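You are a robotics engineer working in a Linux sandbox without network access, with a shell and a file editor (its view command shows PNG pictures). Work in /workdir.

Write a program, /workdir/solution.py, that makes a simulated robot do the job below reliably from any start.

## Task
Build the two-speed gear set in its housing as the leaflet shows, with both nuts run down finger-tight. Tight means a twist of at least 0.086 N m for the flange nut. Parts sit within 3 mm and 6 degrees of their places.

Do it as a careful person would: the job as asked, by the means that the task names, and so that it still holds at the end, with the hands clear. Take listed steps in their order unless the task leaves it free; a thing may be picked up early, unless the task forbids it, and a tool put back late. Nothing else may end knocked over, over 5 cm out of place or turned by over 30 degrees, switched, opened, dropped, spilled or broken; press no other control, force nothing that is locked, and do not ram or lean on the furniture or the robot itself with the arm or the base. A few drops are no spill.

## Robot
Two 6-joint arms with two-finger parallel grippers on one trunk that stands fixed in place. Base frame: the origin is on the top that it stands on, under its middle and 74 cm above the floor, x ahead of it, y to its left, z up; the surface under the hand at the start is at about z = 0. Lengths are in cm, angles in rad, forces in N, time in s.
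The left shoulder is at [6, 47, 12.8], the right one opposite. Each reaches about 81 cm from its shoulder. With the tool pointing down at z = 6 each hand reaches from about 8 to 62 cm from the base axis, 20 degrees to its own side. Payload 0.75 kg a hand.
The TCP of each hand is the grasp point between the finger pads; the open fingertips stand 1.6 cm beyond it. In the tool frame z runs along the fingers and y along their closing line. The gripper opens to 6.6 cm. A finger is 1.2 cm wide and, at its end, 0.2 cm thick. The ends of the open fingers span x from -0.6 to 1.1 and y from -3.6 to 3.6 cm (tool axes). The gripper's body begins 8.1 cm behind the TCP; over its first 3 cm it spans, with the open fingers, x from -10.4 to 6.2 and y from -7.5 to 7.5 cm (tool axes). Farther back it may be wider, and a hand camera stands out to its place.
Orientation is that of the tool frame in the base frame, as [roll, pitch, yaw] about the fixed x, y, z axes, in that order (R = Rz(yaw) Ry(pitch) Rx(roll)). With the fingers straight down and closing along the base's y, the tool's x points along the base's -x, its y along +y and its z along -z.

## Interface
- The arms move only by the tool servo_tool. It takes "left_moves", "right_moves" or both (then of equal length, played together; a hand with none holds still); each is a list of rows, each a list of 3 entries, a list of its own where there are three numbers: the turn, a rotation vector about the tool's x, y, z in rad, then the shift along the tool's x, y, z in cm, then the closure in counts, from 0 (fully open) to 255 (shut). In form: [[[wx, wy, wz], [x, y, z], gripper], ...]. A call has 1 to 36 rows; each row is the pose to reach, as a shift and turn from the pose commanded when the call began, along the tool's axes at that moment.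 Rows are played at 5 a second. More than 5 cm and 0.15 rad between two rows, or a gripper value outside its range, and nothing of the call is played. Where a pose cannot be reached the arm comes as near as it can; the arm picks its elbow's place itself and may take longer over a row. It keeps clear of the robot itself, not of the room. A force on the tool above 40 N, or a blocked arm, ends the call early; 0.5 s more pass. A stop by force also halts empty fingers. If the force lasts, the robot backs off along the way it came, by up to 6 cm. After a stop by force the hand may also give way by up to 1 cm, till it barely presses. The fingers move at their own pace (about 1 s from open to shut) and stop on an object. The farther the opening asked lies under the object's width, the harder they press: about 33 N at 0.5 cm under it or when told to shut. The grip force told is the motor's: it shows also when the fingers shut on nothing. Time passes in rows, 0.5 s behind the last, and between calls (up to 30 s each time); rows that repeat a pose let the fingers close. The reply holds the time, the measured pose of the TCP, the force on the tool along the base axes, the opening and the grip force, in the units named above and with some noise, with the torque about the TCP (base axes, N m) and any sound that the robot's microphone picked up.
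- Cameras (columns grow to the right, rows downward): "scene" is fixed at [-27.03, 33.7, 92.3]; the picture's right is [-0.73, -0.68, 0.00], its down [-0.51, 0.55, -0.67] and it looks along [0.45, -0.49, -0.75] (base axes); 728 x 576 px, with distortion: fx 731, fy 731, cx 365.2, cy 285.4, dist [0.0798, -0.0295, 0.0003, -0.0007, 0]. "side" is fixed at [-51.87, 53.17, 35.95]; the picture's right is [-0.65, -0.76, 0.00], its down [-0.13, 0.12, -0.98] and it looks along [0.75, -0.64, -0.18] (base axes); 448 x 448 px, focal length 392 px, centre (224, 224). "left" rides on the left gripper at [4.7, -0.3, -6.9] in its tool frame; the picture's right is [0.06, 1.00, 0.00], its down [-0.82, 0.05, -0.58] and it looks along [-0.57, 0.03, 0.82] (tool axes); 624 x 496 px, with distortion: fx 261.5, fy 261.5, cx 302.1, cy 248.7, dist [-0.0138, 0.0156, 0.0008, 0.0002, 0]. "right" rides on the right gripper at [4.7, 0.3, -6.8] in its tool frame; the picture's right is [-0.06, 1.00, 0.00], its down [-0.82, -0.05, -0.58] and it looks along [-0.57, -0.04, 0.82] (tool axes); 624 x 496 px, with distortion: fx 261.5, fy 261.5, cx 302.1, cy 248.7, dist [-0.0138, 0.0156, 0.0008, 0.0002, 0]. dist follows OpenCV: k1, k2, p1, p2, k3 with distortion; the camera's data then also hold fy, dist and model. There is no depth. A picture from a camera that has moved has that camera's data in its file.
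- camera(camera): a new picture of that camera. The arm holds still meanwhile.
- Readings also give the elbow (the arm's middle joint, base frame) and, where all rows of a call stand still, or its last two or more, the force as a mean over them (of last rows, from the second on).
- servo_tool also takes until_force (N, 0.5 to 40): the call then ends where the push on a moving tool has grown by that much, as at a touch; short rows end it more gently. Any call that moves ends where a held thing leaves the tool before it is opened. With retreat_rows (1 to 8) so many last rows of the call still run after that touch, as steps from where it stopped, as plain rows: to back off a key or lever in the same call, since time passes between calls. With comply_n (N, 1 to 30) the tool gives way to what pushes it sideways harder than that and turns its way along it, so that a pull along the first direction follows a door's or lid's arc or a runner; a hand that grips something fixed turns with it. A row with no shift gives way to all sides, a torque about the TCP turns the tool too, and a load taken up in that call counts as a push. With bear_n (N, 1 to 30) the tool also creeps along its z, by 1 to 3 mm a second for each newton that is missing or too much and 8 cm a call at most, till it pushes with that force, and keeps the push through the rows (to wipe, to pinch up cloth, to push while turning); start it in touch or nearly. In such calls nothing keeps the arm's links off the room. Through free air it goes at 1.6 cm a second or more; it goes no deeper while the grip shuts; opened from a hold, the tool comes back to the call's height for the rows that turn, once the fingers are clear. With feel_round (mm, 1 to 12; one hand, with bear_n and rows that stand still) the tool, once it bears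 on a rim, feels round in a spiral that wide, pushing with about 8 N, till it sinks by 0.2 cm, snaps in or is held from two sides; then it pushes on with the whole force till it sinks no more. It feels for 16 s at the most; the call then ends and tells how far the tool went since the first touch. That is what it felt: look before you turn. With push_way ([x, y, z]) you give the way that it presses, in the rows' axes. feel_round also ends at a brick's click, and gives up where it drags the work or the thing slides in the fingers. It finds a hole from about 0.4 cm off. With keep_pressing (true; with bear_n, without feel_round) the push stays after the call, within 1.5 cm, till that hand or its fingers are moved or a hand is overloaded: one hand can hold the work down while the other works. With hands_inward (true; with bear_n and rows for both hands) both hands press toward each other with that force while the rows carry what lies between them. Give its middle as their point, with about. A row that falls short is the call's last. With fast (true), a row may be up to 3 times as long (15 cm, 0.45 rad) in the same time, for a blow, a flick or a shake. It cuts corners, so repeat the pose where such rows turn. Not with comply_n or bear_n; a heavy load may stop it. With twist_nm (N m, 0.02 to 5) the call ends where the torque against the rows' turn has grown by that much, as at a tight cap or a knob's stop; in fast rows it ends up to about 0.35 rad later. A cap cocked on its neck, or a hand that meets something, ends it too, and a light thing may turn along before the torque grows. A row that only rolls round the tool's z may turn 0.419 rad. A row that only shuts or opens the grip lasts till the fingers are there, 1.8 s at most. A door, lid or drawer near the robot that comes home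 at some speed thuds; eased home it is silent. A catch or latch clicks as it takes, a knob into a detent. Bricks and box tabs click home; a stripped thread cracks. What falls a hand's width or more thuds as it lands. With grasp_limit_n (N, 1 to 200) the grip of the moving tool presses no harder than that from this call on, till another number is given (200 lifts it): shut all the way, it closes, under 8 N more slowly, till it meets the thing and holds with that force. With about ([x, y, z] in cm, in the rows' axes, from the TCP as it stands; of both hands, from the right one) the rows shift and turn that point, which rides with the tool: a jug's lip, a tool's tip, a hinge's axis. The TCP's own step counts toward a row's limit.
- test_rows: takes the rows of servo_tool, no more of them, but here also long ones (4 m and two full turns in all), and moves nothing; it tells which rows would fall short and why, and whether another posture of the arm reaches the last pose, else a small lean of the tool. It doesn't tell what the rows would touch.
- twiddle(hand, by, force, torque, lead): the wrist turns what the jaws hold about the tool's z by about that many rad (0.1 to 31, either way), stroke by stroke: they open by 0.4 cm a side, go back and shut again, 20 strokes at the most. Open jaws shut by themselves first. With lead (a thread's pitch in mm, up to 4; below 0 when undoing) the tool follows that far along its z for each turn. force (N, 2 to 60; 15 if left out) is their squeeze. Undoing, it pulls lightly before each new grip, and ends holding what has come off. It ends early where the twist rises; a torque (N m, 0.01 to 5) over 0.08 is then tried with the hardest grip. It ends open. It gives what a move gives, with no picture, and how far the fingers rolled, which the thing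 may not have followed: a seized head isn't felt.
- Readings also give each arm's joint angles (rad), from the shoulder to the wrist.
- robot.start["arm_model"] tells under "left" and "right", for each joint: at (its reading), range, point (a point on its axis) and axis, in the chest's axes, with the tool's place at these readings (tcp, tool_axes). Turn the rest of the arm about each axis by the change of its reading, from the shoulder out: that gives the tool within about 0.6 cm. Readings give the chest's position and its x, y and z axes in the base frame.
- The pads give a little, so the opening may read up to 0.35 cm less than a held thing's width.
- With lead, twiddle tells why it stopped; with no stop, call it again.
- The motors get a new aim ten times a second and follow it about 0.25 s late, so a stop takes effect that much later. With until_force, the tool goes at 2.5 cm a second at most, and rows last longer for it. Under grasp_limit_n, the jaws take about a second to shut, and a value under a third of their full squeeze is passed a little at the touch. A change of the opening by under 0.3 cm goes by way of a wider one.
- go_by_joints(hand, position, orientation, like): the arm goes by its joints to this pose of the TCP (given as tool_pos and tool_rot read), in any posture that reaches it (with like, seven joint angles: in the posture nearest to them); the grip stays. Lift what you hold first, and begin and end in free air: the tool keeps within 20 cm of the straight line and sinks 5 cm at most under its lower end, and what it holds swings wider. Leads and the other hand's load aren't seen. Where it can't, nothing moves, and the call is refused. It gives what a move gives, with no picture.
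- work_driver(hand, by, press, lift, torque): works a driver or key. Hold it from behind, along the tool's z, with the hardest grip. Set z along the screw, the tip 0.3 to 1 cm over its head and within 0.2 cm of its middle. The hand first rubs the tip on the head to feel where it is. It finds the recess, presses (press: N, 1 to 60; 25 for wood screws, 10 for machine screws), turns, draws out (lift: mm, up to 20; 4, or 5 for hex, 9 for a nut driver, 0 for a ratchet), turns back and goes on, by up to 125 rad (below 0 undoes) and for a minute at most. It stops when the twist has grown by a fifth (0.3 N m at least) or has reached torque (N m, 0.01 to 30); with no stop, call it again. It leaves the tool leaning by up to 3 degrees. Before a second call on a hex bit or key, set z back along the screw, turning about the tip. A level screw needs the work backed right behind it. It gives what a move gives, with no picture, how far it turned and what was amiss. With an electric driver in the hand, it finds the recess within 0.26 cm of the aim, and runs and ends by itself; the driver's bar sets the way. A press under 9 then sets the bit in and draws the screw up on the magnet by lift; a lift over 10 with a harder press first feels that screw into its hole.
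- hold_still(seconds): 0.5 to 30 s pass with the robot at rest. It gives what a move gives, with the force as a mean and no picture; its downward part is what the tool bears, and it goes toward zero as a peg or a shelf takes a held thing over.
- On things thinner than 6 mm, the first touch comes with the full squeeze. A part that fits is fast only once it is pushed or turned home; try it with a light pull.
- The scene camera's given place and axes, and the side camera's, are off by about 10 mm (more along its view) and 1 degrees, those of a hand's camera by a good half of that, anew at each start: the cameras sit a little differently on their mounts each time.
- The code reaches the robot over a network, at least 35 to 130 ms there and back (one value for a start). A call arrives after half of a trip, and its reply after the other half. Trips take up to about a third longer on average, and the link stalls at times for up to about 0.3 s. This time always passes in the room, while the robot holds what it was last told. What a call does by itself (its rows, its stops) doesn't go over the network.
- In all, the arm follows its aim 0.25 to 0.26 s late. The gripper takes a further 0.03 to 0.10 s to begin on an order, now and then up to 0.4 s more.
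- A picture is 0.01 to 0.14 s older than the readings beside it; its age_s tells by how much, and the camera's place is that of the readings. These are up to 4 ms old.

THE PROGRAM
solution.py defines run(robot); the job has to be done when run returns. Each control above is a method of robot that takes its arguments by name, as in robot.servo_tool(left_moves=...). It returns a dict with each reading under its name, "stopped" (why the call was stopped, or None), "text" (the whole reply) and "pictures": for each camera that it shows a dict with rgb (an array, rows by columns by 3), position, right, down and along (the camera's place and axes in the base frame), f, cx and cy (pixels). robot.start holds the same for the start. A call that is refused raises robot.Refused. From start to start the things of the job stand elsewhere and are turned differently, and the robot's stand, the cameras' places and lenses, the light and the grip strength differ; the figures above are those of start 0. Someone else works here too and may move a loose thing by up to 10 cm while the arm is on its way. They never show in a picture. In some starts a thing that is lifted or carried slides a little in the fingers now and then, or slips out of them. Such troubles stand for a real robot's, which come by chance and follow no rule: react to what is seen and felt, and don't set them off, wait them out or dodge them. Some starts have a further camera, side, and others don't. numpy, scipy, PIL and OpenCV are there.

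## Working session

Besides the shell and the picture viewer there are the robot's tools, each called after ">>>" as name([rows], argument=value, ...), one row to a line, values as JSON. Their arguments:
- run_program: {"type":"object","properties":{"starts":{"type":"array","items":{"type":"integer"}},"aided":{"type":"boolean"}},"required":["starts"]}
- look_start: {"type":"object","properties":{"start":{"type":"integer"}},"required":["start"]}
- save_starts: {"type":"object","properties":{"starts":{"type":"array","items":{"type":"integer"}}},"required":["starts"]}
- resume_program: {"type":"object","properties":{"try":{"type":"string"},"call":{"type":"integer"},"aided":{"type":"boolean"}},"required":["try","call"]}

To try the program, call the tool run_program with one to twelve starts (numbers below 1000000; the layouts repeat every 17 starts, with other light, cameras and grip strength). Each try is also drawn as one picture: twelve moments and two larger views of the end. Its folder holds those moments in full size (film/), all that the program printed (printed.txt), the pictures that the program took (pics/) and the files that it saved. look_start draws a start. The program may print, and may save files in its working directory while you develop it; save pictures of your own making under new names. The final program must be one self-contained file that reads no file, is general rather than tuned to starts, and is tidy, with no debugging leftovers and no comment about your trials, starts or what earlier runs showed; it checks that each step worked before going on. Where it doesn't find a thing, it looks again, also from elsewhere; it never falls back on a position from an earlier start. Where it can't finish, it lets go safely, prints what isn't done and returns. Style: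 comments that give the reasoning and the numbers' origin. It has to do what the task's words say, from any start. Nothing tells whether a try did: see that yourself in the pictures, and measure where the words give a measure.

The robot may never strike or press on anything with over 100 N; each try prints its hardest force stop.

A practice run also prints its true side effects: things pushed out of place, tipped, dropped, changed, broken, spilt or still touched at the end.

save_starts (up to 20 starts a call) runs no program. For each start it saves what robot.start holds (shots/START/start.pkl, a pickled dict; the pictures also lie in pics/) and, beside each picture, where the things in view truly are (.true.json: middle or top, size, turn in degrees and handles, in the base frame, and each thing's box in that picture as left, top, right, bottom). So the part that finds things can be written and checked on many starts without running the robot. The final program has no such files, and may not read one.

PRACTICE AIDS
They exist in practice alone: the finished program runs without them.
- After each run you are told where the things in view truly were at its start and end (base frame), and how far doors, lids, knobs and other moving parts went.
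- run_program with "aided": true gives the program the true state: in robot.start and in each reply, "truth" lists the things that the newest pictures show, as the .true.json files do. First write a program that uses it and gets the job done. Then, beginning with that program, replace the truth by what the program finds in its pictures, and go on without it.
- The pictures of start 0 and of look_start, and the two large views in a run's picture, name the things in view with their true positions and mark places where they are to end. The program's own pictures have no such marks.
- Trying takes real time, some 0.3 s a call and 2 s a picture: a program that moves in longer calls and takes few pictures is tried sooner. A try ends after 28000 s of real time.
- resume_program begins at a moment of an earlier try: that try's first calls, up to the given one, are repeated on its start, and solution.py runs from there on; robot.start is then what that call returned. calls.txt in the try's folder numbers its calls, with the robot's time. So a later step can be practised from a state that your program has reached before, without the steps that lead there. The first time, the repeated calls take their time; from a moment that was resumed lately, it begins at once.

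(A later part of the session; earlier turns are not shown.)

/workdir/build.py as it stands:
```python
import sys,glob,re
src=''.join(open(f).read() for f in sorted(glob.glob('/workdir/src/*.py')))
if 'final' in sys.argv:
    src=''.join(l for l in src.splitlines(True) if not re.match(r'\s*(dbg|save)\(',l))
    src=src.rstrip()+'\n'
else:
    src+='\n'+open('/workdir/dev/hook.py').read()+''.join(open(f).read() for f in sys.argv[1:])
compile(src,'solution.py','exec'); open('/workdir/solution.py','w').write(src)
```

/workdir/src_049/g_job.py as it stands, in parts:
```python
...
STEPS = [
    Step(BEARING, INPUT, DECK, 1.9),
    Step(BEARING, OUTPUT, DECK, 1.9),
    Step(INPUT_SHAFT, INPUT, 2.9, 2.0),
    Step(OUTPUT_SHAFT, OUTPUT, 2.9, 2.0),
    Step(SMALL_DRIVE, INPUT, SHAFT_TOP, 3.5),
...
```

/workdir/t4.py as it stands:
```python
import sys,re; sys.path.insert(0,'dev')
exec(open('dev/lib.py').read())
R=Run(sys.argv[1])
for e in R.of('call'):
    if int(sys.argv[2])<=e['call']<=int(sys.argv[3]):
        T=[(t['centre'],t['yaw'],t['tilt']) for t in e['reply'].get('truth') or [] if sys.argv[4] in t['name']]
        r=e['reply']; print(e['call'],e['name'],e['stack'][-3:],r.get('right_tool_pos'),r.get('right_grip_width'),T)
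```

>>> run_program(starts=[34012,34013,34014,34015,34016,510000,510002,510005,510008,510011,510014,510016])

```text
start 34012: the program ran to its end; ended at 832 s after 501 calls; force stops 0; side effects: none; picture: runs/053_start34012/film.png
truly, at the start (base frame, cm): ball bearing middle [28.1, 24.1, 0.5], turned 76.0 degrees; ball bearing middle [19.8, 5.0, 0.5], turned -55.0 degrees; ball bearing middle [30.6, 40.1, 0.5], turned 118.0 degrees; ball bearing middle [22.2, 35.9, 0.5], turned -162.0 degrees; input shaft middle [41.0, 27.5, 5.0], turned -25.0 degrees; output shaft middle [41.0, 22.5, 5.0], turned -12.0 degrees; small drive gear middle [16.8, -6.9, 0.7], turned -10.0 degrees; large driven gear middle [3.4, -13.1, 0.7], turned -35.0 degrees; large drive gear middle [18.7, -34.4, 0.7], turned -175.0 degrees; small driven gear middle [42.2, -3.7, 0.7], turned 154.0 degrees; spacer sleeve middle [23.2, -14.9, 1.0], turned -115.0 degrees; grooved shift collar middle [36.3, -21.0, 1.0], turned -96.0 degrees; shift fork middle [35.6, -38.1, 1.2], turned 108.0 degrees; shift rail middle [41.0, 17.5, 3.8], turned 92.0 degrees; bearing plate middle [58.0, -32.3, 0.5], turned -152.0 degrees; flange nut middle [40.7, 8.5, 0.5], turned -37.0 degrees
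truly, at the end (base frame, cm): ball bearing middle [31.0, 2.1, 9.5], turned 47.0 degrees; ball bearing middle [31.0, 2.1, 2.4], turned -12.0 degrees; ball bearing middle [31.0, -2.1, 2.4], turned -10.0 degrees; ball bearing middle [31.0, -2.1, 9.5], turned 139.0 degrees; input shaft middle [31.0, 2.1, 6.1], turned -16.0 degrees; output shaft middle [31.0, -2.1, 6.1], turned -74.0 degrees; small drive gear middle [31.0, 2.1, 4.2], turned -17.0 degrees; large driven gear middle [31.0, -2.0, 4.2], turned -30.0 degrees; large drive gear middle [31.0, 2.1, 7.6], turned -136.0 degrees; small driven gear middle [31.0, -2.1, 7.6], turned -126.0 degrees; spacer sleeve middle [31.0, 2.1, 5.9], turned -130.0 degrees; grooved shift collar middle [31.0, -2.0, 5.9], turned -66.0 degrees; shift fork middle [29.2, -3.9, 6.7], turned -134.0 degrees; shift rail middle [27.6, -5.5, 6.8], turned 103.0 degrees; bearing plate middle [29.8, 0.0, 9.0], turned -90.0 degrees; flange nut middle [31.0, -7.8, 10.0], turned 40.0 degrees

start 34013: the program ran to its end; ended at 831 s after 489 calls; force stops 0; side effects: none; picture: runs/053_start34013/film.png
truly, at the start (base frame, cm): ball bearing middle [47.7, 8.7, 0.5], turned -51.0 degrees; ball bearing middle [32.9, 46.5, 0.5], turned 144.0 degrees; ball bearing middle [19.4, 15.4, 0.5], turned -162.0 degrees; ball bearing middle [21.2, 22.8, 0.5], turned -36.0 degrees; input shaft middle [41.0, 32.5, 5.0], turned -25.0 degrees; output shaft middle [41.0, 27.5, 5.0], turned -12.0 degrees; small drive gear middle [29.3, 37.7, 0.7], turned -34.0 degrees; large driven gear middle [21.1, -2.0, 0.7], turned 99.0 degrees; large drive gear middle [29.0, -17.2, 0.7], turned 80.0 degrees; small driven gear middle [10.8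, 15.3, 0.7], turned 133.0 degrees; spacer sleeve middle [41.8, 14.3, 1.0], turned 37.0 degrees; grooved shift collar middle [9.6, -21.3, 1.0], turned -19.0 degrees; shift fork middle [16.2, -22.7, 1.2], turned 101.0 degrees; shift rail middle [41.0, 22.5, 3.8], turned 92.0 degrees; bearing plate middle [42.0, -29.7, 0.5], turned -175.0 degrees; flange nut middle [44.8, -5.0, 0.5], turned -27.0 degrees
truly, at the end (base frame, cm): ball bearing middle [31.0, 2.9, 9.5], turned 39.0 degrees; ball bearing middle [31.0, 7.1, 2.4], turned -127.0 degrees; ball bearing middle [31.0, 7.1, 9.5], turned -177.0 degrees; ball bearing middle [31.0, 2.9, 2.4], turned -52.0 degrees; input shaft middle [31.0, 7.0, 6.1], turned -33.0 degrees; output shaft middle [31.0, 2.9, 6.1], turned -79.0 degrees; small drive gear middle [31.0, 7.1, 4.2], turned -94.0 degrees; large driven gear middle [31.0, 2.9, 4.2], turned -178.0 degrees; large drive gear middle [31.0, 7.0, 7.6], turned 150.0 degrees; small driven gear middle [31.0, 2.9, 7.6], turned 45.0 degrees; spacer sleeve middle [31.0, 7.0, 5.9], turned -31.0 degrees; grooved shift collar middle [31.0, 2.9, 5.9], turned 22.0 degrees; shift fork middle [29.2, 1.2, 6.7], turned -136.0 degrees; shift rail middle [27.6, -0.5, 6.8], turned 92.0 degrees; bearing plate middle [29.8, 5.0, 9.0], turned -90.0 degrees; flange nut middle [31.0, -2.8, 10.0], turned 99.0 degrees

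start 34014: the program ran to its end; ended at 896 s after 532 calls; force stops 0; side effects: none; picture: runs/053_start34014/film.png
truly, at the start (base frame, cm): ball bearing middle [41.9, 29.8, 0.5], turned 125.0 degrees; ball bearing middle [47.6, 23.5, 0.5], turned 155.0 degrees; ball bearing middle [6.8, 11.5, 0.5], turned -169.0 degrees; ball bearing middle [23.7, 22.5, 0.5], turned 164.0 degrees; input shaft middle [41.0, 17.5, 5.0], turned -25.0 degrees; output shaft middle [41.0, 12.5, 5.0], turned -12.0 degrees; small drive gear middle [19.6, 4.2, 0.7], turned -109.0 degrees; large driven gear middle [16.2, -29.0, 0.7], turned -53.0 degrees; large drive gear middle [21.1, -4.0, 0.7], turned 47.0 degrees; small driven gear middle [11.2, 20.6, 0.7], turned -121.0 degrees; spacer sleeve middle [44.3, -16.3, 1.0], turned 118.0 degrees; grooved shift collar middle [28.6, -41.2, 1.0], turned -12.0 degrees; shift fork middle [45.5, -25.7, 1.2], turned -27.0 degrees; shift rail middle [41.0, 7.5, 3.8], turned 92.0 degrees; bearing plate middle [57.0, -40.1, 0.5], turned 5.0 degrees; flange nut middle [34.6, 9.6, 0.5], turned -89.0 degrees
truly, at the end (base frame, cm): ball bearing middle [31.0, -12.1, 2.4], turned 126.0 degrees; ball bearing middle [31.1, -12.1, 9.5], turned 154.0 degrees; ball bearing middle [31.0, -7.9, 9.5], turned -95.0 degrees; ball bearing middle [31.0, -7.9, 2.4], turned -62.0 degrees; input shaft middle [31.0, -7.9, 6.1], turned -30.0 degrees; output shaft middle [31.0, -12.1, 6.1], turned 3.0 degrees; small drive gear middle [31.0, -7.9, 4.2], turned -149.0 degrees; large driven gear middle [31.1, -12.1, 4.2], turned -40.0 degrees; large drive gear middle [31.0, -7.9, 7.6], turned -30.0 degrees; small driven gear middle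 [31.1, -12.1, 7.6], turned -135.0 degrees; grooved shift collar middle [31.0, -12.1, 5.9], turned 51.0 degrees; shift fork middle [29.3, -13.8, 6.7], turned -135.0 degrees; shift rail middle [27.6, -15.5, 6.8], turned 58.0 degrees; bearing plate middle [29.9, -10.0, 9.0], turned -90.0 degrees; flange nut middle [31.0, -2.2, 10.0], turned -23.0 degrees; flange nut middle [31.0, -17.8, 10.0], turned 96.0 degrees

start 34015: the program ran to its end; ended at 882 s after 520 calls; force stops 0; side effects: none; picture: runs/053_start34015/film.png
truly, at the start (base frame, cm): ball bearing middle [26.3, 17.7, 0.5], turned -66.0 degrees; ball bearing middle [25.7, 41.5, 0.5], turned 41.0 degrees; ball bearing middle [49.3, 14.7, 0.5], turned -120.0 degrees; ball bearing middle [21.4, 31.6, 0.5], turned -40.0 degrees; input shaft middle [41.0, 27.5, 5.0], turned -25.0 degrees; output shaft middle [41.0, 22.5, 5.0], turned -12.0 degrees; small drive gear middle [28.7, 31.0, 0.7], turned 87.0 degrees; large driven gear middle [12.4, -18.8, 0.7], turned 32.0 degrees; large drive gear middle [21.6, -20.2, 0.7], turned 57.0 degrees; small driven gear middle [6.3, 14.3, 0.7], turned 126.0 degrees; spacer sleeve middle [15.1, -5.5, 1.0], turned -38.0 degrees; grooved shift collar middle [47.9, -4.2, 1.0], turned -163.0 degrees; shift fork middle [24.0, -30.2, 1.2], turned -77.0 degrees; shift rail middle [41.0, 17.5, 3.8], turned 92.0 degrees; bearing plate middle [41.8, -19.4, 0.5], turned 10.0 degrees; flange nut middle [50.4, 21.8, 0.5], turned 91.0 degrees
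truly, at the end (base frame, cm): ball bearing middle [31.0, 2.1, 9.5], turned -6.0 degrees; ball bearing middle [31.0, 2.1, 2.4], turned 159.0 degrees; ball bearing middle [31.0, -2.1, 9.5], turned -135.0 degrees; ball bearing middle [31.0, -2.1, 2.4], turned -92.0 degrees; input shaft middle [31.0, 2.1, 6.1], turned -17.0 degrees; output shaft middle [31.0, -2.0, 6.1], turned -73.0 degrees; small drive gear middle [31.0, 2.1, 4.2], turned 43.0 degrees; large driven gear middle [31.0, -2.0, 4.2], turned 91.0 degrees; large drive gear middle [31.0, 2.1, 7.6], turned 44.0 degrees; small driven gear middle [31.0, -2.0, 7.6], turned 84.0 degrees; spacer sleeve middle [31.0, 2.1, 5.9], turned -68.0 degrees; grooved shift collar middle [31.0, -2.0, 5.9], turned -132.0 degrees; shift fork middle [29.2, -3.8, 6.7], turned -134.0 degrees; shift rail middle [27.6, -5.5, 6.8], turned 104.0 degrees; bearing plate middle [29.9, 0.0, 9.0], turned -90.0 degrees; flange nut middle [31.0, -7.8, 10.0], turned -81.0 degrees

start 34016: the program ran to its end; ended at 919 s after 526 calls; force stops 0; side effects: none; picture: runs/053_start34016/film.png
truly, at the start (base frame, cm): ball bearing middle [29.2, 33.0, 0.5], turned 121.0 degrees; ball bearing middle [19.5, 0.4, 0.5], turned -11.0 degrees; ball bearing middle [18.3, 31.8, 0.5], turned -62.0 degrees; ball bearing middle [7.9, 7.7, 0.5], turned -69.0 degrees; input shaft middle [41.0, 27.5, 5.0], turned -25.0 degrees; output shaft middle [41.0, 22.5, 5.0], turned -12.0 degrees; small drive gear middle [23.2, 21.8, 0.7], turned 67.0 degrees; large driven gear middle [35.1, -41.1, 0.7], turned 54.0 degrees; large drive gear middle [19.6, -29.0, 0.7], turned -109.0 degrees; small driven gear middle [48.2, 9.1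, 0.7], turned -90.0 degrees; spacer sleeve middle [44.3, 3.6, 1.0], turned -30.0 degrees; grooved shift collar middle [57.3, -27.5, 1.0], turned 107.0 degrees; shift fork middle [28.8, -27.7, 1.2], turned 21.0 degrees; shift rail middle [41.0, 17.5, 3.8], turned 92.0 degrees; bearing plate middle [44.6, -18.6, 0.5], turned -73.0 degrees; flange nut middle [20.4, 12.7, 0.5], turned 12.0 degrees
truly, at the end (base frame, cm): ball bearing middle [31.0, 2.1, 9.5], turned 93.0 degrees; ball bearing middle [31.0, 2.1, 2.4], turned 82.0 degrees; ball bearing middle [31.0, -2.1, 2.4], turned -153.0 degrees; ball bearing middle [31.0, -2.1, 9.5], turned -55.0 degrees; input shaft middle [31.0, 2.1, 6.1], turned -30.0 degrees; output shaft middle [31.0, -2.1, 6.1], turned -72.0 degrees; small drive gear middle [31.0, 2.1, 4.2], turned -32.0 degrees; large driven gear middle [31.0, -2.0, 4.2], turned 119.0 degrees; large drive gear middle [31.0, 2.1, 7.6], turned -90.0 degrees; small driven gear middle [31.0, -2.0, 7.6], turned -45.0 degrees; spacer sleeve middle [31.0, 2.0, 5.9], turned -106.0 degrees; grooved shift collar middle [31.0, -2.0, 5.9], turned -117.0 degrees; shift fork middle [29.2, -3.8, 6.7], turned -134.0 degrees; shift rail middle [27.6, -5.5, 6.8], turned 104.0 degrees; bearing plate middle [29.9, 0.0, 9.0], turned -90.0 degrees; flange nut middle [31.0, -7.8, 10.0], turned 43.0 degrees

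start 510000: the program ran to its end; ended at 889 s after 520 calls; force stops 0; side effects: none; picture: runs/053_start510000/film.png
truly, at the start (base frame, cm): ball bearing middle [33.7, 12.5, 0.5], turned 6.0 degrees; ball bearing middle [39.9, -5.4, 0.5], turned 167.0 degrees; ball bearing middle [46.2, -4.6, 0.5], turned -174.0 degrees; ball bearing middle [14.3, -2.3, 0.5], turned 70.0 degrees; input shaft middle [41.0, 17.5, 5.0], turned -25.0 degrees; output shaft middle [41.0, 12.5, 5.0], turned -12.0 degrees; small drive gear middle [46.6, 27.0, 0.7], turned -127.0 degrees; large driven gear middle [16.5, -15.4, 0.7], turned -79.0 degrees; large drive gear middle [19.9, -40.3, 0.7], turned 95.0 degrees; small driven gear middle [46.3, 7.4, 0.7], turned -62.0 degrees; spacer sleeve middle [33.0, -42.8, 1.0], turned 106.0 degrees; grooved shift collar middle [46.2, -16.5, 1.0], turned -137.0 degrees; shift fork middle [6.8, -18.4, 1.2], turned -87.0 degrees; shift rail middle [41.0, 7.5, 3.8], turned 92.0 degrees; bearing plate middle [42.7, -39.6, 0.5], turned -90.0 degrees; flange nut middle [21.3, -27.6, 0.5], turned 98.0 degrees
truly, at the end (base frame, cm): ball bearing middle [31.0, -12.0, 9.5], turned 6.0 degrees; ball bearing middle [31.0, -12.1, 2.4], turned -135.0 degrees; ball bearing middle [31.0, -7.9, 9.5], turned -174.0 degrees; ball bearing middle [31.0, -7.9, 2.4], turned 83.0 degrees; input shaft middle [31.0, -7.9, 6.1], turned -31.0 degrees; output shaft middle [31.0, -12.0, 6.1], turned 47.0 degrees; small drive gear middle [31.0, -7.9, 4.2], turned 87.0 degrees; large driven gear middle [31.0, -12.0, 4.2], turned -39.0 degrees; large drive gear middle [31.0, -7.9, 7.6], turned 149.0 degrees; small driven gear middle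 [31.0, -12.0, 7.6], turned 17.0 degrees; spacer sleeve middle [31.0, -7.9, 5.9], turned 166.0 degrees; grooved shift collar middle [31.0, -12.0, 5.9], turned -122.0 degrees; shift fork middle [29.2, -13.8, 6.7], turned -135.0 degrees; shift rail middle [27.6, -15.5, 6.8], turned 78.0 degrees; bearing plate middle [29.8, -9.9, 9.0], turned -90.0 degrees; flange nut middle [31.0, -2.2, 10.0], turned -72.0 degrees

start 510002: the program ran to its end; ended at 869 s after 498 calls; force stops 0; side effects: none; picture: runs/053_start510002/film.png
truly, at the start (base frame, cm): ball bearing middle [26.3, 11.6, 0.5], turned -144.0 degrees; ball bearing middle [10.0, 9.4, 0.5], turned -179.0 degrees; ball bearing middle [18.8, 17.1, 0.5], turned -72.0 degrees; ball bearing middle [8.6, 18.0, 0.5], turned 25.0 degrees; input shaft middle [36.0, 17.5, 5.0], turned -25.0 degrees; output shaft middle [36.0, 12.5, 5.0], turned -12.0 degrees; small drive gear middle [41.8, 0.1, 0.7], turned -90.0 degrees; large driven gear middle [29.6, -37.8, 0.7], turned -175.0 degrees; large drive gear middle [13.0, -16.2, 0.7], turned 32.0 degrees; small driven gear middle [25.6, 25.8, 0.7], turned 34.0 degrees; spacer sleeve middle [37.7, -13.2, 1.0], turned 169.0 degrees; grooved shift collar middle [7.5, -30.9, 1.0], turned 95.0 degrees; shift fork middle [28.2, -45.1, 1.2], turned -4.0 degrees; shift rail middle [36.0, 7.5, 3.8], turned 92.0 degrees; bearing plate middle [40.3, -31.4, 0.5], turned -88.0 degrees; flange nut middle [15.3, 3.0, 0.5], turned -70.0 degrees
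truly, at the end (base frame, cm): ball bearing middle [26.0, -12.1, 2.4], turned -173.0 degrees; ball bearing middle [26.0, -12.1, 9.5], turned -135.0 degrees; ball bearing middle [26.0, -7.9, 2.4], turned 49.0 degrees; ball bearing middle [26.0, -8.0, 9.5], turned 39.0 degrees; input shaft middle [26.0, -8.0, 6.1], turned -16.0 degrees; output shaft middle [26.0, -12.1, 6.1], turned -42.0 degrees; small drive gear middle [26.0, -8.0, 4.2], turned -76.0 degrees; large driven gear middle [26.0, -12.1, 4.2], turned -169.0 degrees; large drive gear middle [26.0, -7.9, 7.6], turned -16.0 degrees; small driven gear middle [26.0, -12.1, 7.6], turned 24.0 degrees; spacer sleeve middle [26.0, -8.0, 5.9], turned -176.0 degrees; grooved shift collar middle [26.0, -12.1, 5.9], turned 126.0 degrees; shift fork middle [24.2, -13.9, 6.7], turned -135.0 degrees; shift rail middle [22.6, -15.5, 6.8], turned 77.0 degrees; bearing plate middle [24.9, -10.0, 9.0], turned -90.0 degrees; flange nut middle [26.0, -2.2, 10.0], turned 107.0 degrees

start 510005: the program ran to its end; ended at 853 s after 497 calls; force stops 0; side effects: none; picture: runs/053_start510005/film.png
truly, at the start (base frame, cm): ball bearing middle [17.1, 8.7, 0.5], turned -171.0 degrees; ball bearing middle [13.1, 26.2, 0.5], turned 141.0 degrees; ball bearing middle [14.1, 16.4, 0.5], turned 95.0 degrees; ball bearing middle [42.3, 7.3, 0.5], turned -108.0 degrees; input shaft middle [41.0, 27.5, 5.0], turned -25.0 degrees; output shaft middle [41.0, 22.5, 5.0], turned -12.0 degrees; small drive gear middle [35.0, 33.7, 0.7], turned 50.0 degrees; large driven gear middle [12.8, -6.6, 0.7], turned 169.0 degrees; large drive gear middle [31.2, -18.7, 0.7], turned -22.0 degrees; small driven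 gear middle [44.4, -2.9, 0.7], turned -111.0 degrees; spacer sleeve middle [39.0, -0.8, 1.0], turned -157.0 degrees; grooved shift collar middle [29.4, -29.0, 1.0], turned 88.0 degrees; shift fork middle [20.5, -35.1, 1.2], turned 36.0 degrees; shift rail middle [41.0, 17.5, 3.8], turned 92.0 degrees; bearing plate middle [54.6, -24.9, 0.5], turned 121.0 degrees; flange nut middle [44.8, -10.1, 0.5], turned -4.0 degrees
truly, at the end (base frame, cm): ball bearing middle [31.0, 2.0, 9.5], turned -141.0 degrees; ball bearing middle [31.0, 2.1, 2.4], turned -70.0 degrees; ball bearing middle [31.0, -2.1, 2.4], turned 66.0 degrees; ball bearing middle [31.0, -2.1, 9.5], turned 174.0 degrees; input shaft middle [31.0, 2.0, 6.1], turned -15.0 degrees; output shaft middle [31.0, -2.1, 6.1], turned -57.0 degrees; small drive gear middle [31.0, 2.0, 4.2], turned -14.0 degrees; large driven gear middle [31.0, -2.1, 4.2], turned 170.0 degrees; large drive gear middle [31.0, 2.0, 7.6], turned 45.0 degrees; small driven gear middle [31.0, -2.1, 7.6], turned -97.0 degrees; spacer sleeve middle [31.0, 2.0, 5.9], turned -113.0 degrees; grooved shift collar middle [31.0, -2.1, 5.9], turned 134.0 degrees; shift fork middle [29.2, -3.8, 6.7], turned -134.0 degrees; shift rail middle [27.6, -5.5, 6.8], turned 104.0 degrees; bearing plate middle [29.9, 0.0, 9.0], turned -90.0 degrees; flange nut middle [31.0, -7.8, 10.0], turned 97.0 degrees

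start 510008: the program ran to its end; ended at 914 s after 530 calls; force stops 0; side effects: none; picture: runs/053_start510008/film.png
truly, at the start (base frame, cm): ball bearing middle [26.2, 18.0, 0.5], turned 5.0 degrees; ball bearing middle [25.4, 6.5, 0.5], turned -168.0 degrees; ball bearing middle [50.5, 23.9, 0.5], turned -180.0 degrees; ball bearing middle [44.9, -4.7, 0.5], turned -1.0 degrees; input shaft middle [41.0, 17.5, 5.0], turned -25.0 degrees; output shaft middle [41.0, 12.5, 5.0], turned -12.0 degrees; small drive gear middle [19.9, 21.1, 0.7], turned -76.0 degrees; large driven gear middle [44.7, -18.8, 0.7], turned -98.0 degrees; large drive gear middle [24.9, -37.1, 0.7], turned 158.0 degrees; small driven gear middle [25.9, 25.2, 0.7], turned -80.0 degrees; spacer sleeve middle [18.1, -28.5, 1.0], turned 142.0 degrees; grooved shift collar middle [36.9, -49.7, 1.0], turned -78.0 degrees; shift fork middle [19.7, -47.3, 1.2], turned 83.0 degrees; shift rail middle [41.0, 7.5, 3.8], turned 92.0 degrees; bearing plate middle [40.2, -35.4, 0.5], turned -100.0 degrees; flange nut middle [52.1, 1.4, 0.5], turned -73.0 degrees
truly, at the end (base frame, cm): ball bearing middle [31.1, -12.1, 9.5], turned 35.0 degrees; ball bearing middle [31.0, -7.9, 2.4], turned -170.0 degrees; ball bearing middle [31.0, -8.0, 9.5], turned 164.0 degrees; ball bearing middle [31.0, -12.1, 2.4], turned -76.0 degrees; input shaft middle [31.0, -7.9, 6.1], turned -29.0 degrees; output shaft middle [31.0, -12.1, 6.1], turned 47.0 degrees; small drive gear middle [31.0, -8.0, 4.2], turned 91.0 degrees; large driven gear middle [31.1, -12.0, 4.2], turned -61.0 degrees; large drive gear middle [31.0, -7.9, 7.6], turned -149.0 degrees; small driven gear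 middle [31.1, -12.0, 7.6], turned -106.0 degrees; spacer sleeve middle [31.0, -7.9, 5.9], turned 172.0 degrees; grooved shift collar middle [31.0, -12.0, 5.9], turned -4.0 degrees; shift fork middle [29.2, -13.8, 6.7], turned -135.0 degrees; shift rail middle [27.6, -15.5, 6.8], turned 77.0 degrees; bearing plate middle [29.9, -10.0, 9.0], turned -90.0 degrees; flange nut middle [31.0, -17.8, 10.0], turned -23.0 degrees

start 510011: the program ran to its end; ended at 814 s after 502 calls; force stops 0; side effects: none; picture: runs/053_start510011/film.png
truly, at the start (base frame, cm): ball bearing middle [29.4, 23.8, 0.5], turned -164.0 degrees; ball bearing middle [19.6, 22.0, 0.5], turned -163.0 degrees; ball bearing middle [12.7, 6.1, 0.5], turned -67.0 degrees; ball bearing middle [41.9, 0.0, 0.5], turned -100.0 degrees; input shaft middle [41.0, 27.5, 5.0], turned -25.0 degrees; output shaft middle [41.0, 22.5, 5.0], turned -12.0 degrees; small drive gear middle [49.0, 19.5, 0.7], turned -120.0 degrees; large driven gear middle [22.4, -20.2, 0.7], turned -176.0 degrees; large drive gear middle [32.8, -23.9, 0.7], turned -52.0 degrees; small driven gear middle [50.6, 4.8, 0.7], turned 58.0 degrees; spacer sleeve middle [20.7, 12.1, 1.0], turned -59.0 degrees; grooved shift collar middle [43.1, -7.5, 1.0], turned -113.0 degrees; shift fork middle [23.6, -33.6, 1.2], turned -23.0 degrees; shift rail middle [41.0, 17.5, 3.8], turned 92.0 degrees; bearing plate middle [43.2, -26.4, 0.5], turned -92.0 degrees; flange nut middle [19.9, 7.0, 0.5], turned -170.0 degrees
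truly, at the end (base frame, cm): ball bearing middle [31.0, 2.0, 9.5], turned 167.0 degrees; ball bearing middle [31.0, -2.1, 2.4], turned 166.0 degrees; ball bearing middle [31.0, 2.1, 2.4], turned -22.0 degrees; ball bearing middle [31.0, -2.1, 9.5], turned -144.0 degrees; input shaft middle [31.0, 2.1, 6.1], turned -15.0 degrees; output shaft middle [31.0, -2.1, 6.1], turned -73.0 degrees; small drive gear middle [31.0, 2.1, 4.2], turned -14.0 degrees; large driven gear middle [31.0, -2.1, 4.2], turned -129.0 degrees; large drive gear middle [31.0, 2.0, 7.6], turned -14.0 degrees; small driven gear middle [31.0, -2.0, 7.6], turned 23.0 degrees; spacer sleeve middle [31.0, 2.1, 5.9], turned -178.0 degrees; grooved shift collar middle [31.0, -2.0, 5.9], turned -65.0 degrees; shift fork middle [29.2, -3.8, 6.7], turned -134.0 degrees; shift rail middle [27.6, -5.5, 6.8], turned 106.0 degrees; bearing plate middle [29.8, 0.0, 9.0], turned -90.0 degrees; flange nut middle [31.0, -7.8, 10.0], turned -21.0 degrees

start 510014: the program ran to its end; ended at 1221 s after 385 calls; force stops 0; side effects: none; picture: runs/053_start510014/film.png
truly, at the start (base frame, cm): ball bearing middle [41.9, 29.7, 0.5], turned 125.0 degrees; ball bearing middle [47.6, 23.5, 0.5], turned 155.0 degrees; ball bearing middle [6.8, 11.5, 0.5], turned -169.0 degrees; ball bearing middle [23.7, 22.5, 0.5], turned 164.0 degrees; input shaft middle [41.0, 17.5, 5.0], turned -25.0 degrees; output shaft middle [41.0, 12.5, 5.0], turned -12.0 degrees; small drive gear middle [19.6, 4.2, 0.7], turned -109.0 degrees; large driven gear middle [16.2, -29.0, 0.7], turned -53.0 degrees; large drive gear middle [21.1, -4.0, 0.7], turned 47.0 degrees; small driven gear middle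 [11.2, 20.6, 0.7], turned -121.0 degrees; spacer sleeve middle [44.3, -16.4, 1.0], turned 118.0 degrees; grooved shift collar middle [28.6, -41.3, 1.0], turned -12.0 degrees; shift fork middle [45.5, -25.8, 1.2], turned -27.0 degrees; shift rail middle [41.0, 7.5, 3.8], turned 92.0 degrees; bearing plate middle [57.0, -40.2, 0.5], turned 5.0 degrees; flange nut middle [34.6, 9.6, 0.5], turned -89.0 degrees
truly, at the end (base frame, cm): ball bearing middle [31.0, -12.1, 2.4], turned 128.0 degrees; ball bearing middle [47.6, 23.5, 0.5], turned 155.0 degrees; ball bearing middle [6.8, 11.5, 0.5], turned -169.0 degrees; ball bearing middle [31.0, -7.9, 2.4], turned -64.0 degrees; input shaft middle [31.0, -8.0, 6.1], turned -29.0 degrees; output shaft middle [31.0, -12.1, 6.1], turned -9.0 degrees; small drive gear middle [31.0, -8.0, 4.2], turned -147.0 degrees; large driven gear middle [31.0, -12.0, 4.2], turned -40.0 degrees; large drive gear middle [21.1, -4.0, 0.7], turned 47.0 degrees; small driven gear middle [11.2, 20.6, 0.7], turned -121.0 degrees; spacer sleeve middle [31.0, -7.9, 5.9], turned 135.0 degrees; grooved shift collar middle [31.0, -12.0, 5.9], turned 49.0 degrees; shift fork middle [29.3, -13.8, 6.7], turned -135.0 degrees; shift rail middle [27.6, -15.5, 6.8], turned 81.0 degrees; bearing plate middle [57.0, -40.2, 0.5], turned 5.0 degrees; flange nut middle [34.6, 9.6, 0.5], turned -89.0 degrees
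Stopped: no hand can bring the shift rail to its place. Not fitted: shift rail, large drive gear, small driven gear, bearing plate, ball bearing, ball bearing, flange nut, flange nut.

start 510016: the program ran to its end; ended at 931 s after 550 calls; force stops 0; side effects: none; picture: runs/053_start510016/film.png
truly, at the start (base frame, cm): ball bearing middle [29.1, 33.0, 0.5], turned 121.0 degrees; ball bearing middle [19.5, 0.5, 0.5], turned -11.0 degrees; ball bearing middle [18.3, 31.8, 0.5], turned -62.0 degrees; ball bearing middle [7.9, 7.7, 0.5], turned -69.0 degrees; input shaft middle [41.0, 27.5, 5.0], turned -25.0 degrees; output shaft middle [41.0, 22.5, 5.0], turned -12.0 degrees; small drive gear middle [23.2, 21.8, 0.7], turned 67.0 degrees; large driven gear middle [35.1, -41.1, 0.7], turned 54.0 degrees; large drive gear middle [19.6, -28.9, 0.7], turned -109.0 degrees; small driven gear middle [48.2, 9.1, 0.7], turned -90.0 degrees; spacer sleeve middle [44.3, 3.6, 1.0], turned -30.0 degrees; grooved shift collar middle [57.3, -27.5, 1.0], turned 107.0 degrees; shift fork middle [28.8, -27.7, 1.2], turned 21.0 degrees; shift rail middle [41.0, 17.5, 3.8], turned 92.0 degrees; bearing plate middle [44.6, -18.6, 0.5], turned -73.0 degrees; flange nut middle [20.3, 12.7, 0.5], turned 12.0 degrees
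truly, at the end (base frame, cm): ball bearing middle [31.0, 2.1, 9.5], turned 90.0 degrees; ball bearing middle [31.0, 2.1, 2.4], turned 72.0 degrees; ball bearing middle [31.0, -2.1, 9.5], turned 53.0 degrees; input shaft middle [31.0, 2.1, 6.1], turned -23.0 degrees; output shaft middle [31.0, -2.1, 6.1], turned -74.0 degrees; small drive gear middle [31.0, 2.1, 4.2], turned -24.0 degrees; large driven gear middle [31.1, -2.0, 4.2], turned 116.0 degrees; large drive gear middle [31.0, 2.1, 7.6], turned -84.0 degrees; small driven gear middle [31.0, -2.1, 7.6], turned -146.0 degrees; spacer sleeve middle [31.1, 2.0, 5.9], turned -105.0 degrees; grooved shift collar middle [31.0, -2.1, 5.9], turned -117.0 degrees; shift fork middle [29.3, -3.8, 6.7], turned -135.0 degrees; shift rail middle [27.6, -5.5, 6.8], turned 104.0 degrees; bearing plate middle [29.9, 0.0, 9.0], turned -90.0 degrees; flange nut middle [31.0, -7.8, 10.0], turned -169.0 degrees; flange nut middle [31.0, 7.8, 10.0], turned 169.0 degrees
```

```bash
cd /workdir && cat > x.py <<'E'
del STEPS[11:]
E
python build.py x.py; awk '{if(NR>215) printf "%s@%d:%s ", $1,$2,substr($4,1,1)}' runs/053_start510014/calls.txt
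```

```text
216@381:s 217@382:s 218@384:s 219@386:s 220@387:s 221@387:c 222@389:s 223@390:s 224@390:c 225@394:s 226@394:c 227@398:s 228@398:c 229@399:s 230@401:s 231@405:s 232@405:c 233@407:s 234@407:c 235@411:s 236@411:c 237@412:s 238@414:s 239@414:c 240@420:s 241@420:c 242@422:s 243@422:c 244@423:s 245@425:s 246@426:s 247@430:s 248@430:c 249@432:s 250@432:c 251@434:s 252@434:c 253@436:s 254@438:s 255@439:s 256@441:s 257@446:s 258@446:c 259@448:s 260@450:s 261@452:s 262@452:c 263@455:s 264@455:c 265@472:s 266@473:c 267@491:s 268@491:c 269@499:s 270@499:c 271@514:s 272@514:c 273@533:s 274@533:c 275@552:s 276@552:c 277@560:s 278@560:c 279@576:s 280@576:c 281@584:s 282@584:c 283@599:s 284@599:c 285@615:s 286@615:c 287@628:s 288@628:c 289@643:s 290@643:c 291@650:s 292@651:s 293@654:s 294@654:c 295@672:s 296@672:c 297@686:s 298@686:c 299@707:s 300@707:c 301@722:s 302@722:c 303@747:s 304@747:c 305@760:s 306@760:c 307@773:s 308@775:s 309@778:s 310@778:c 311@787:s 312@787:c 313@801:s 314@801:c 315@816:s 316@817:c 317@830:s 318@830:c 319@841:s 320@841:c 321@856:s 322@856:c 323@868:s 324@870:s 325@870:c 326@882:s 327@882:c 328@894:s 329@894:c 330@901:s 331@901:c 332@925:s 333@925:c 334@934:c 335@936:s 336@939:s 337@939:c 338@944:s 339@944:c 340@947:s 341@947:c 342@958:s 343@958:c 344@970:s 345@971:c 346@977:s 347@978:c 348@990:s 349@990:c 350@1000:s 351@1000:c 352@1012:s 353@1015:s 354@1015:c 355@1024:s 356@1024:c 357@1036:s 358@1036:c 359@1045:s 360@1045:c 361@1056:s 362@1058:s 363@1058:c 364@1068:s 365@1068:c 366@1073:s 367@1073:c 368@1088:s 369@1088:c 370@1101:s 371@1101:c 372@1134:s 373@1138:s 374@1138:c 375@1151:c 376@1155:s 377@1155:c 378@1159:s 379@1160:c 380@1173:c 381@1187:c 382@1201:c 383@1218:s 384@1219:s 385@1220:s 
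```

>>> run_program(starts=[510014], aided=true)

```text
start 510014: the program ran to its end; ended at 1101 s after 429 calls; force stops 0; side effects: none; picture: runs/054_start510014/film.png
truly, at the start (base frame, cm): ball bearing middle [41.9, 29.7, 0.5], turned 125.0 degrees; ball bearing middle [47.6, 23.5, 0.5], turned 155.0 degrees; ball bearing middle [6.8, 11.5, 0.5], turned -169.0 degrees; ball bearing middle [23.7, 22.5, 0.5], turned 164.0 degrees; input shaft middle [41.0, 17.5, 5.0], turned -25.0 degrees; output shaft middle [41.0, 12.5, 5.0], turned -12.0 degrees; small drive gear middle [19.6, 4.2, 0.7], turned -109.0 degrees; large driven gear middle [16.2, -29.0, 0.7], turned -53.0 degrees; large drive gear middle [21.1, -4.0, 0.7], turned 47.0 degrees; small driven gear middle [11.2, 20.6, 0.7], turned -121.0 degrees; spacer sleeve middle [44.3, -16.4, 1.0], turned 118.0 degrees; grooved shift collar middle [28.6, -41.3, 1.0], turned -12.0 degrees; shift fork middle [45.5, -25.8, 1.2], turned -27.0 degrees; shift rail middle [41.0, 7.5, 3.8], turned 92.0 degrees; bearing plate middle [57.0, -40.2, 0.5], turned 5.0 degrees; flange nut middle [34.6, 9.6, 0.5], turned -89.0 degrees
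truly, at the end (base frame, cm): ball bearing middle [31.0, -12.1, 2.4], turned 125.0 degrees; ball bearing middle [47.6, 23.5, 0.5], turned 155.0 degrees; ball bearing middle [6.8, 11.5, 0.5], turned -169.0 degrees; ball bearing middle [31.0, -7.9, 2.4], turned -63.0 degrees; input shaft middle [31.0, -8.0, 6.1], turned -28.0 degrees; output shaft middle [31.0, -12.0, 6.1], turned -27.0 degrees; small drive gear middle [31.0, -7.9, 4.2], turned -147.0 degrees; large driven gear middle [31.0, -12.0, 4.2], turned -42.0 degrees; large drive gear middle [31.0, -8.0, 7.6], turned -29.0 degrees; small driven gear middle [11.2, 20.6, 0.7], turned -121.0 degrees; spacer sleeve middle [31.0, -7.9, 5.9], turned 136.0 degrees; grooved shift collar middle [31.0, -12.0, 5.9], turned 45.0 degrees; shift fork middle [29.2, -13.8, 6.7], turned -135.0 degrees; shift rail middle [27.6, -15.5, 6.8], turned 93.0 degrees; bearing plate middle [57.0, -40.2, 0.5], turned 5.0 degrees; flange nut middle [34.6, 9.6, 0.5], turned -89.0 degrees
calls 429 sim 1100.9 real 1498 cpu 526
```

```bash
cd /workdir; W=220 ./lg 054_start510014 | sed -n '/STATE 9/,$p' | grep -v "^.\{0,14\} *\(fly\|bring\|grasp off\)" | head -60
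```

```text
[238 381s] STATE 9
[238 381s] STEP shift rail right 2.013 pitch 0.45 place 45.167
[240 387s] examine [(0.89, 65, ([ 0.03, -0.01, 0. , 0.02, 0.03, 0. ]))]
[242 389s] examine [(0.8, 66, ([-0.01, 0.03, 0. , 0.01, 0.03, -0. ]))]
[244 391s] gripped 0.61 [-0.8 0.8 -0.4 -3.3 4.5 -1.2]
[247 396s] sight 0.915 307 [0.1 0.4 0.0 -0.1 0.9 0.3]
[247 396s] held 0.774 53 [-0.7 0.4 0.6 3.4 10.0 0.0] 0.61 ERR [-6.8 -1.3 2.9] tilt3 yaw0
[249 398s] sight 0.924 289 [0.1 -0.1 -0.1 0.2 0.9 0.0]
[249 398s] held 0.868 53 [-0.9 -0.0 1.0 -16.3 17.7 -0.1] 0.61 ERR [-6.5 -0.9 3.5] tilt2 yaw0
[251 400s] sight 0.927 289 [0.1 0.1 -0.1 -0.2 0.8 0.1]
[255 410s] wiggle 6.091 [-0.4 -1.4 -0.9 -1.2 1.7 -0.2] 0.58
[256 410s] sight 0.904 291 [0.0 -0.1 -0.1 -0.8 0.5 -0.4]
[258 415s] >> servo_tool ['stopped in row 10 (right hand): the held thing left the tool; the commanded pose is now the measured one']
[258 415s] wiggle 5.284 [2.8 0.6 2.7 -1.0 1.6 11.2] 0.0
[258 415s] TROUBLE the shift rail is not in the fingers ['shift rail [27.7, -15.1] z[5.5, 12.3] tilt4 yaw70.0']
[260 416s] sight 0.89 283 [0.2 -0.2 -0.1 -1.0 1.5 0.3]
[260 416s] seated 0.392 176 [0.0 0.2 -0.7 -20.4 -13.7 -94.8] ERR [2.6 -8.5 -1.5] tilt4 yaw14
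[262 418s] sight 0.877 357 [-0.1 0.0 -0.1 1.4 -0.4 0.1]
[262 418s] seated 0.31 171 [-0.4 0.3 0.6 14.9 -45.3 30.4] ERR [1.0 -5.7 -1.0] tilt4 yaw21
[264 423s] sight 0.897 292 [-0.6 -0.1 0.3 0.1 -0.6 0.5]
[264 423s] seated 0.3 170 [-2.0 2.3 -6.0 -2.0 -23.9 9.6] ERR [3.9 -6.6 -7.1] tilt4 yaw20
[267 429s] sight 0.926 376 [-0.2 -0.4 0.2 2.1 -1.3 0.3]
[267 429s] seated 0.297 212 [0.9 -2.1 -3.8 25.4 -53.2 -33.9] ERR [-0.6 -5.9 -5.6] tilt4 yaw17
[269 434s] sight 0.885 340 [-0.0 -0.1 0.0 -0.1 -0.9 -0.3]
[269 434s] seated 0.306 186 [0.3 0.7 2.0 -2.9 13.2 0.1] ERR [1.0 -7.6 1.9] tilt4 yaw19
[269 434s] TROUBLE the shift fork is not to be seen on its seat ['shift rail [26.7, -14.1] z[2.4, 9.2] tilt4 yaw43.0']
[269 434s] STATE 8
[271 436s] strays [(0.19, ([ 25.96, -13.86, 3.93]), 1.56), (0.11, ([ 24.74, -12.46, 4.25]), 1.57)] ['shift fork [28.7, -13.1] z[5.4, 8.1] tilt4 yaw-154.0']
[273 470s] strays [(0.59, ([ 26.36, -13.99, 5.95]), 0.0), (0.56, ([ 25.42, -13.84, 4.03]), 0.0)] ['shift fork [28.7, -13.1] z[5.4, 8.1] tilt4 yaw-154.0']
[276 505s] checked 0.631 0.412 [26.3 -14.0 5.3] [-0.1 0.1 1.0] ERR [-3.7 1.5 -2.6] tilt4 yaw0
[276 505s] STEP shift fork right 0.979 pitch 0.0 place 0.335
[278 524s] examine [(0.76, 192, ([ 0.04, 0.03, 0.03, 0. , -0. , 0.01]))]
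[280 527s] examine [(0.75, 120, ([-0.03, -0.07, 0.09, 0. , -0.01, -0.03]))]
[281 529s] gripped 1.91 [-1.9 -0.6 1.0 -1.4 -0.3 -21.7]
[285 535s] sight 0.944 214 [-0.1 -0.3 0.1 2.1 0.4 0.8]
[285 535s] held 0.965 57 [0.8 -0.5 1.7 8.6 2.4 17.9] 1.91 ERR [-4.1 1.0 0.6] tilt0 yaw1
[287 538s] sight 0.89 191 [-0.0 -0.5 -0.2 1.8 0.3 0.8]
[287 538s] held 0.964 56 [0.1 -0.1 0.3 2.3 -0.3 5.5] 1.91 ERR [-5.2 0.9 0.4] tilt1 yaw1
[289 541s] sight 0.94 183 [-0.2 -0.4 -0.1 2.1 0.8 1.5]
[289 541s] held 0.965 57 [-0.2 0.2 -0.1 10.2 12.8 2.3] 1.91 ERR [-4.6 1.3 0.5] tilt1 yaw1
[292 544s] sight 0.928 249 [-0.1 -0.4 -0.0 2.0 0.3 0.1]
[292 544s] seated 0.785 130 [-0.6 -0.9 0.5 2.1 -9.5 -14.1] ERR [-4.2 0.2 0.8] tilt1 yaw-0
[292 544s] TRUTH ['shift fork [29.2, -13.7] z[5.5, 8.0] tilt1 yaw-135.0']
[293 544s] sight 0.907 248 [-0.1 -0.4 0.0 2.0 0.1 0.1]
[293 544s] seated 0.812 133 [-0.6 -0.7 0.3 7.0 -10.1 -8.7] ERR [-4.2 0.2 0.6] tilt1 yaw-0
[293 544s] TRUTH ['shift fork [29.2, -13.7] z[5.5, 8.0] tilt1 yaw-135.0']
[295 548s] strays [(0.16, ([ 37.33, -13.36, 0.39]), 1.57), (0.11, ([ 33.79, -20.52, 0. ]), 0.0)] ['shift rail [24.8, -15.4] z[1.0, 7.8] tilt0 yaw31.0']
[297 560s] strays [(0.19, ([ 23.73, -10.55, 0.88]), 0.47), (0.16, ([ 29.01, -14.93, 2.79]), 1.57)] ['shift rail [24.8, -15.4] z[1.0, 7.8] tilt0 yaw31.0']
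[299 572s] strays [(0.18, ([ 54.42, -19.09, 1.43]), 0.53), (0.18, ([ 53.99, -18.7 , 2.24]), 0.53)] ['shift rail [24.8, -15.4] z[1.0, 7.8] tilt0 yaw31.0']
[301 586s] strays [(0.23, ([ 24.13, -19.29, 1.39]), 1.57), (0.17, ([23.55, -9.17, 1.4 ]), 1.57)] ['shift rail [24.8, -15.4] z[1.0, 7.8] tilt0 yaw31.0']
[303 599s] strays [(0.11, ([ 15.08, -46.63, 1.81]), 0.0), (0.03, ([ 15.58, -45.4 , 2.41]), 0.0)] ['shift rail [24.8, -15.4] z[1.0, 7.8] tilt0 yaw31.0']
[306 612s] strays [(0.13, ([13.3 , 34.22, 0.15]), 0.26), (0.11, ([12.41, 30.57, 0. ]), 0.0)] ['shift rail [24.8, -15.4] z[1.0, 7.8] tilt0 yaw31.0']
[308 622s] strays [(0.08, ([26.66, 28.58, 0. ]), 0.0), (0.08, ([15.15, 18.58, 0.01]), 0.0)] ['shift rail [24.8, -15.4] z[1.0, 7.8] tilt0 yaw31.0']
[310 632s] strays [(0.34, ([57.83, 35.96, 0.39]), 1.57), (0.16, ([57.08, 12.07, 0.83]), 0.64)] ['shift rail [24.8, -15.4] z[1.0, 7.8] tilt0 yaw31.0']
[313 658s] checked 0.084 0.08 [55.1 34.0 0.3] [0.2 -0.3 0.9] ERR [310.3 482.4 -9.7] tilt0 yaw0
[315 664s] strays [(0.18, ([15.24, 46.56, 0.66]), 0.32), (0.17, ([10.08, 37.43, 0.98]), 0.0)] ['shift rail [24.8, -15.4] z[1.0, 7.8] tilt0 yaw31.0']
[317 673s] strays [(0.1, ([31.69, 32.77, 0.26]), 0.14), (0.07, ([50.56, 37.84, 0. ]), 0.0)] ['shift rail [24.8, -15.4] z[1.0, 7.8] tilt0 yaw31.0']
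[320 686s] strays [(0.09, ([4.13, 4.12, 0.02]), 0.0), (0.09, ([5.92, 5.26, 0.02]), 0.0)] ['shift rail [24.8, -15.4] z[1.0, 7.8] tilt0 yaw31.0']
[323 699s] strays [(0.12, ([ 52.27, -23.25, 0.49]), 0.35), (0.1, ([ 51.65, -25.17, 0.22]), 0.33)] ['shift rail [24.8, -15.4] z[1.0, 7.8] tilt0 yaw31.0']
[325 711s] strays [(0.1, ([ 10.13, -38.19, 2.4 ]), 0.0), (0.08, ([ 31.04, -21.07, -0. ]), 0.0)] ['shift rail [24.8, -15.4] z[1.0, 7.8] tilt0 yaw31.0']
```

```bash
cd /workdir && cat dev/show.py; python t4.py 054_start510014 239 258 rail | cut -c1-150; python t4.py 054_start510014 245 258 fork | sed 's/.*\[(/(/' | tr '\n' ' '; C=3 python dev/show.py 054_start510014 3 420 240 242 247 249 251 256
```

```text
# show.py run k crop id id ... : the last fits of each picture
import sys; sys.path.insert(0,'/workdir/dev')
exec(open('/workdir/dev/lib.py').read())
R=Run(sys.argv[1]); k=float(sys.argv[2]); crop=eval(sys.argv[3]); ims=[]
for a in sys.argv[4:]:
    raw=a.endswith('r'); a=a.rstrip('r')
    n=min(R.pics,key=lambda p:abs(int(p.split('_')[0])-int(a)-.1))
    F=[e for e in R.of('fit') if e['view']==n]; best={}
    for e in F:
        key=(e['shape'],tuple(np.round(e['fit'][0][:2,3]/3)))
        if key not in best or e['fit'][1]>best[key]['fit'][1]: best[key]=e
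    im=cv2.imread(f'{R.dir}/im/{n}.png'); im=cv2.LUT(im,(255*(np.arange(256)/255)**float(os.environ.get('G',1))).astype('u1')); im=cv2.resize(im,None,fx=k,fy=k,interpolation=cv2.INTER_CUBIC)
    for e,col in zip([] if raw else best.values(),itertools.cycle([(0,255,0),(255,0,255),(0,255,255),(0,0,255)])):
        v=R.view(dict(e,covers=e['covers'] if e['shape']=='HOUSING' else e['covers'][:6])); M=e['fit'][0]
        if not e['shape']: continue
        P,W=v.edges(globals()[e['shape']],M)
        for p in v.pixels(carry(M,P)): cv2.circle(im,tuple(np.rint(((p+.5)*k-.5)*16).astype(int)),14,col,-1,cv2.LINE_AA,4)
    if crop:
        x0,y0,x1,y1=(int(c*k) for c in crop); im=im[y0:y1,x0:x1].copy()
    cv2.putText(im,n,(3,14),0,.45,(0,0,0),3); cv2.putText(im,n,(3,14),0,.45,(255,255,255),1); ims.append(im)
mont(ims,min(len(ims),int(os.environ.get('C',2))),'/workdir/v/a.png')
239 servo_tool ['move', 'follow', 'play'] [40.64, 8.05, 12.32] 6.59 [([41.0, 7.5, 3.8], 92.0, 0)]
240 camera ['approach', 'examine', 'look'] None None [([41.0, 7.5, 3.8], 92.0, 0)]
241 servo_tool ['move', 'follow', 'play'] [40.55, 7.03, 8.25] 2.38 [([41.0, 7.5, 3.8], 92.0, 0)]
242 camera ['seize', 'examine', 'look'] None None [([41.0, 7.5, 3.8], 92.0, 0)]
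243 servo_tool ['move', 'follow', 'play'] [40.53, 6.88, 8.14] 2.38 [([41.0, 7.5, 3.8], 92.0, 0)]
244 servo_tool ['seize', 'grip', 'play'] [40.57, 6.9, 8.13] 0.61 [([41.0, 7.5, 3.8], 93.0, 0)]
245 servo_tool ['move', 'follow', 'play'] [40.51, 6.93, 10.28] 0.61 [([41.0, 7.5, 6.0], 94.0, 1)]
246 servo_tool ['move', 'follow', 'play'] [26.96, -15.48, 17.12] 0.61 [([27.8, -15.2, 12.7], 64.0, 3)]
247 camera ['hover', 'sight', 'look'] None None [([27.8, -15.2, 12.7], 64.0, 3)]
248 servo_tool ['move', 'follow', 'play'] [26.88, -15.5, 15.75] 0.61 [([27.8, -15.3, 11.3], 64.0, 2)]
249 camera ['hover', 'sight', 'look'] None None [([27.8, -15.3, 11.3], 64.0, 2)]
250 servo_tool ['move', 'follow', 'play'] [26.98, -15.56, 15.76] 0.61 [([27.9, -15.4, 11.4], 64.0, 3)]
251 camera ['watch', 'sight', 'look'] None None [([27.9, -15.4, 11.4], 64.0, 3)]
252 servo_tool ['move', 'follow', 'play'] [26.95, -15.59, 14.77] 0.61 [([27.8, -15.4, 10.4], 65.0, 3)]
253 servo_tool ['move', 'follow', 'play'] [27.03, -15.38, 14.17] 0.61 [([27.9, -15.3, 9.8], 65.0, 4)]
254 servo_tool ['move', 'follow', 'play'] [27.05, -15.28, 14.11] 0.61 [([27.9, -15.2, 9.7], 65.0, 5)]
255 servo_tool ['wiggle', 'follow', 'play'] [26.8, -15.62, 13.53] 0.58 [([27.8, -15.4, 9.2], 66.0, 2)]
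256 camera ['watch', 'sight', 'look'] None None [([27.8, -15.4, 9.2], 66.0, 2)]
257 servo_tool ['move', 'follow', 'play'] [27.0, -15.41, 13.3] 0.61 [([28.0, -15.3, 9.0], 66.0, 4)]
258 servo_tool ['wiggle', 'follow', 'play'] [27.16, -15.61, 13.08] 0.0 [([27.7, -15.1, 8.9], 70.0, 4)]
([29.3, -13.8, 6.7], -135.0, 1)] ([29.3, -13.8, 6.7], -135.0, 1)] ([29.3, -13.8, 6.7], -135.0, 1)] ([29.3, -13.8, 6.7], -135.0, 1)] ([29.3, -13.8, 6.7], -135.0, 1)] ([29.3, -13.8, 6.7], -135.0, 1)] ([29.3, -13.8, 6.7], -135.0, 1)] ([29.3, -13.8, 6.7], -134.0, 1)] ([29.3, -13.8, 6.7], -134.0, 1)] ([29.4, -13.7, 6.7], -134.0, 1)] ([29.3, -13.8, 6.7], -134.0, 1)] ([29.3, -13.8, 6.7], -134.0, 1)] ([29.4, -13.7, 6.8], -133.0, 1)] ([29.3, -13.6, 6.8], -136.0, 2)] Traceback (most recent call last):
  File "/workdir/dev/show.py", line 19, in <module>
    x0,y0,x1,y1=(int(c*k) for c in crop); im=im[y0:y1,x0:x1].copy()
                                   ^^^^
TypeError: 'int' object is not iterable
```

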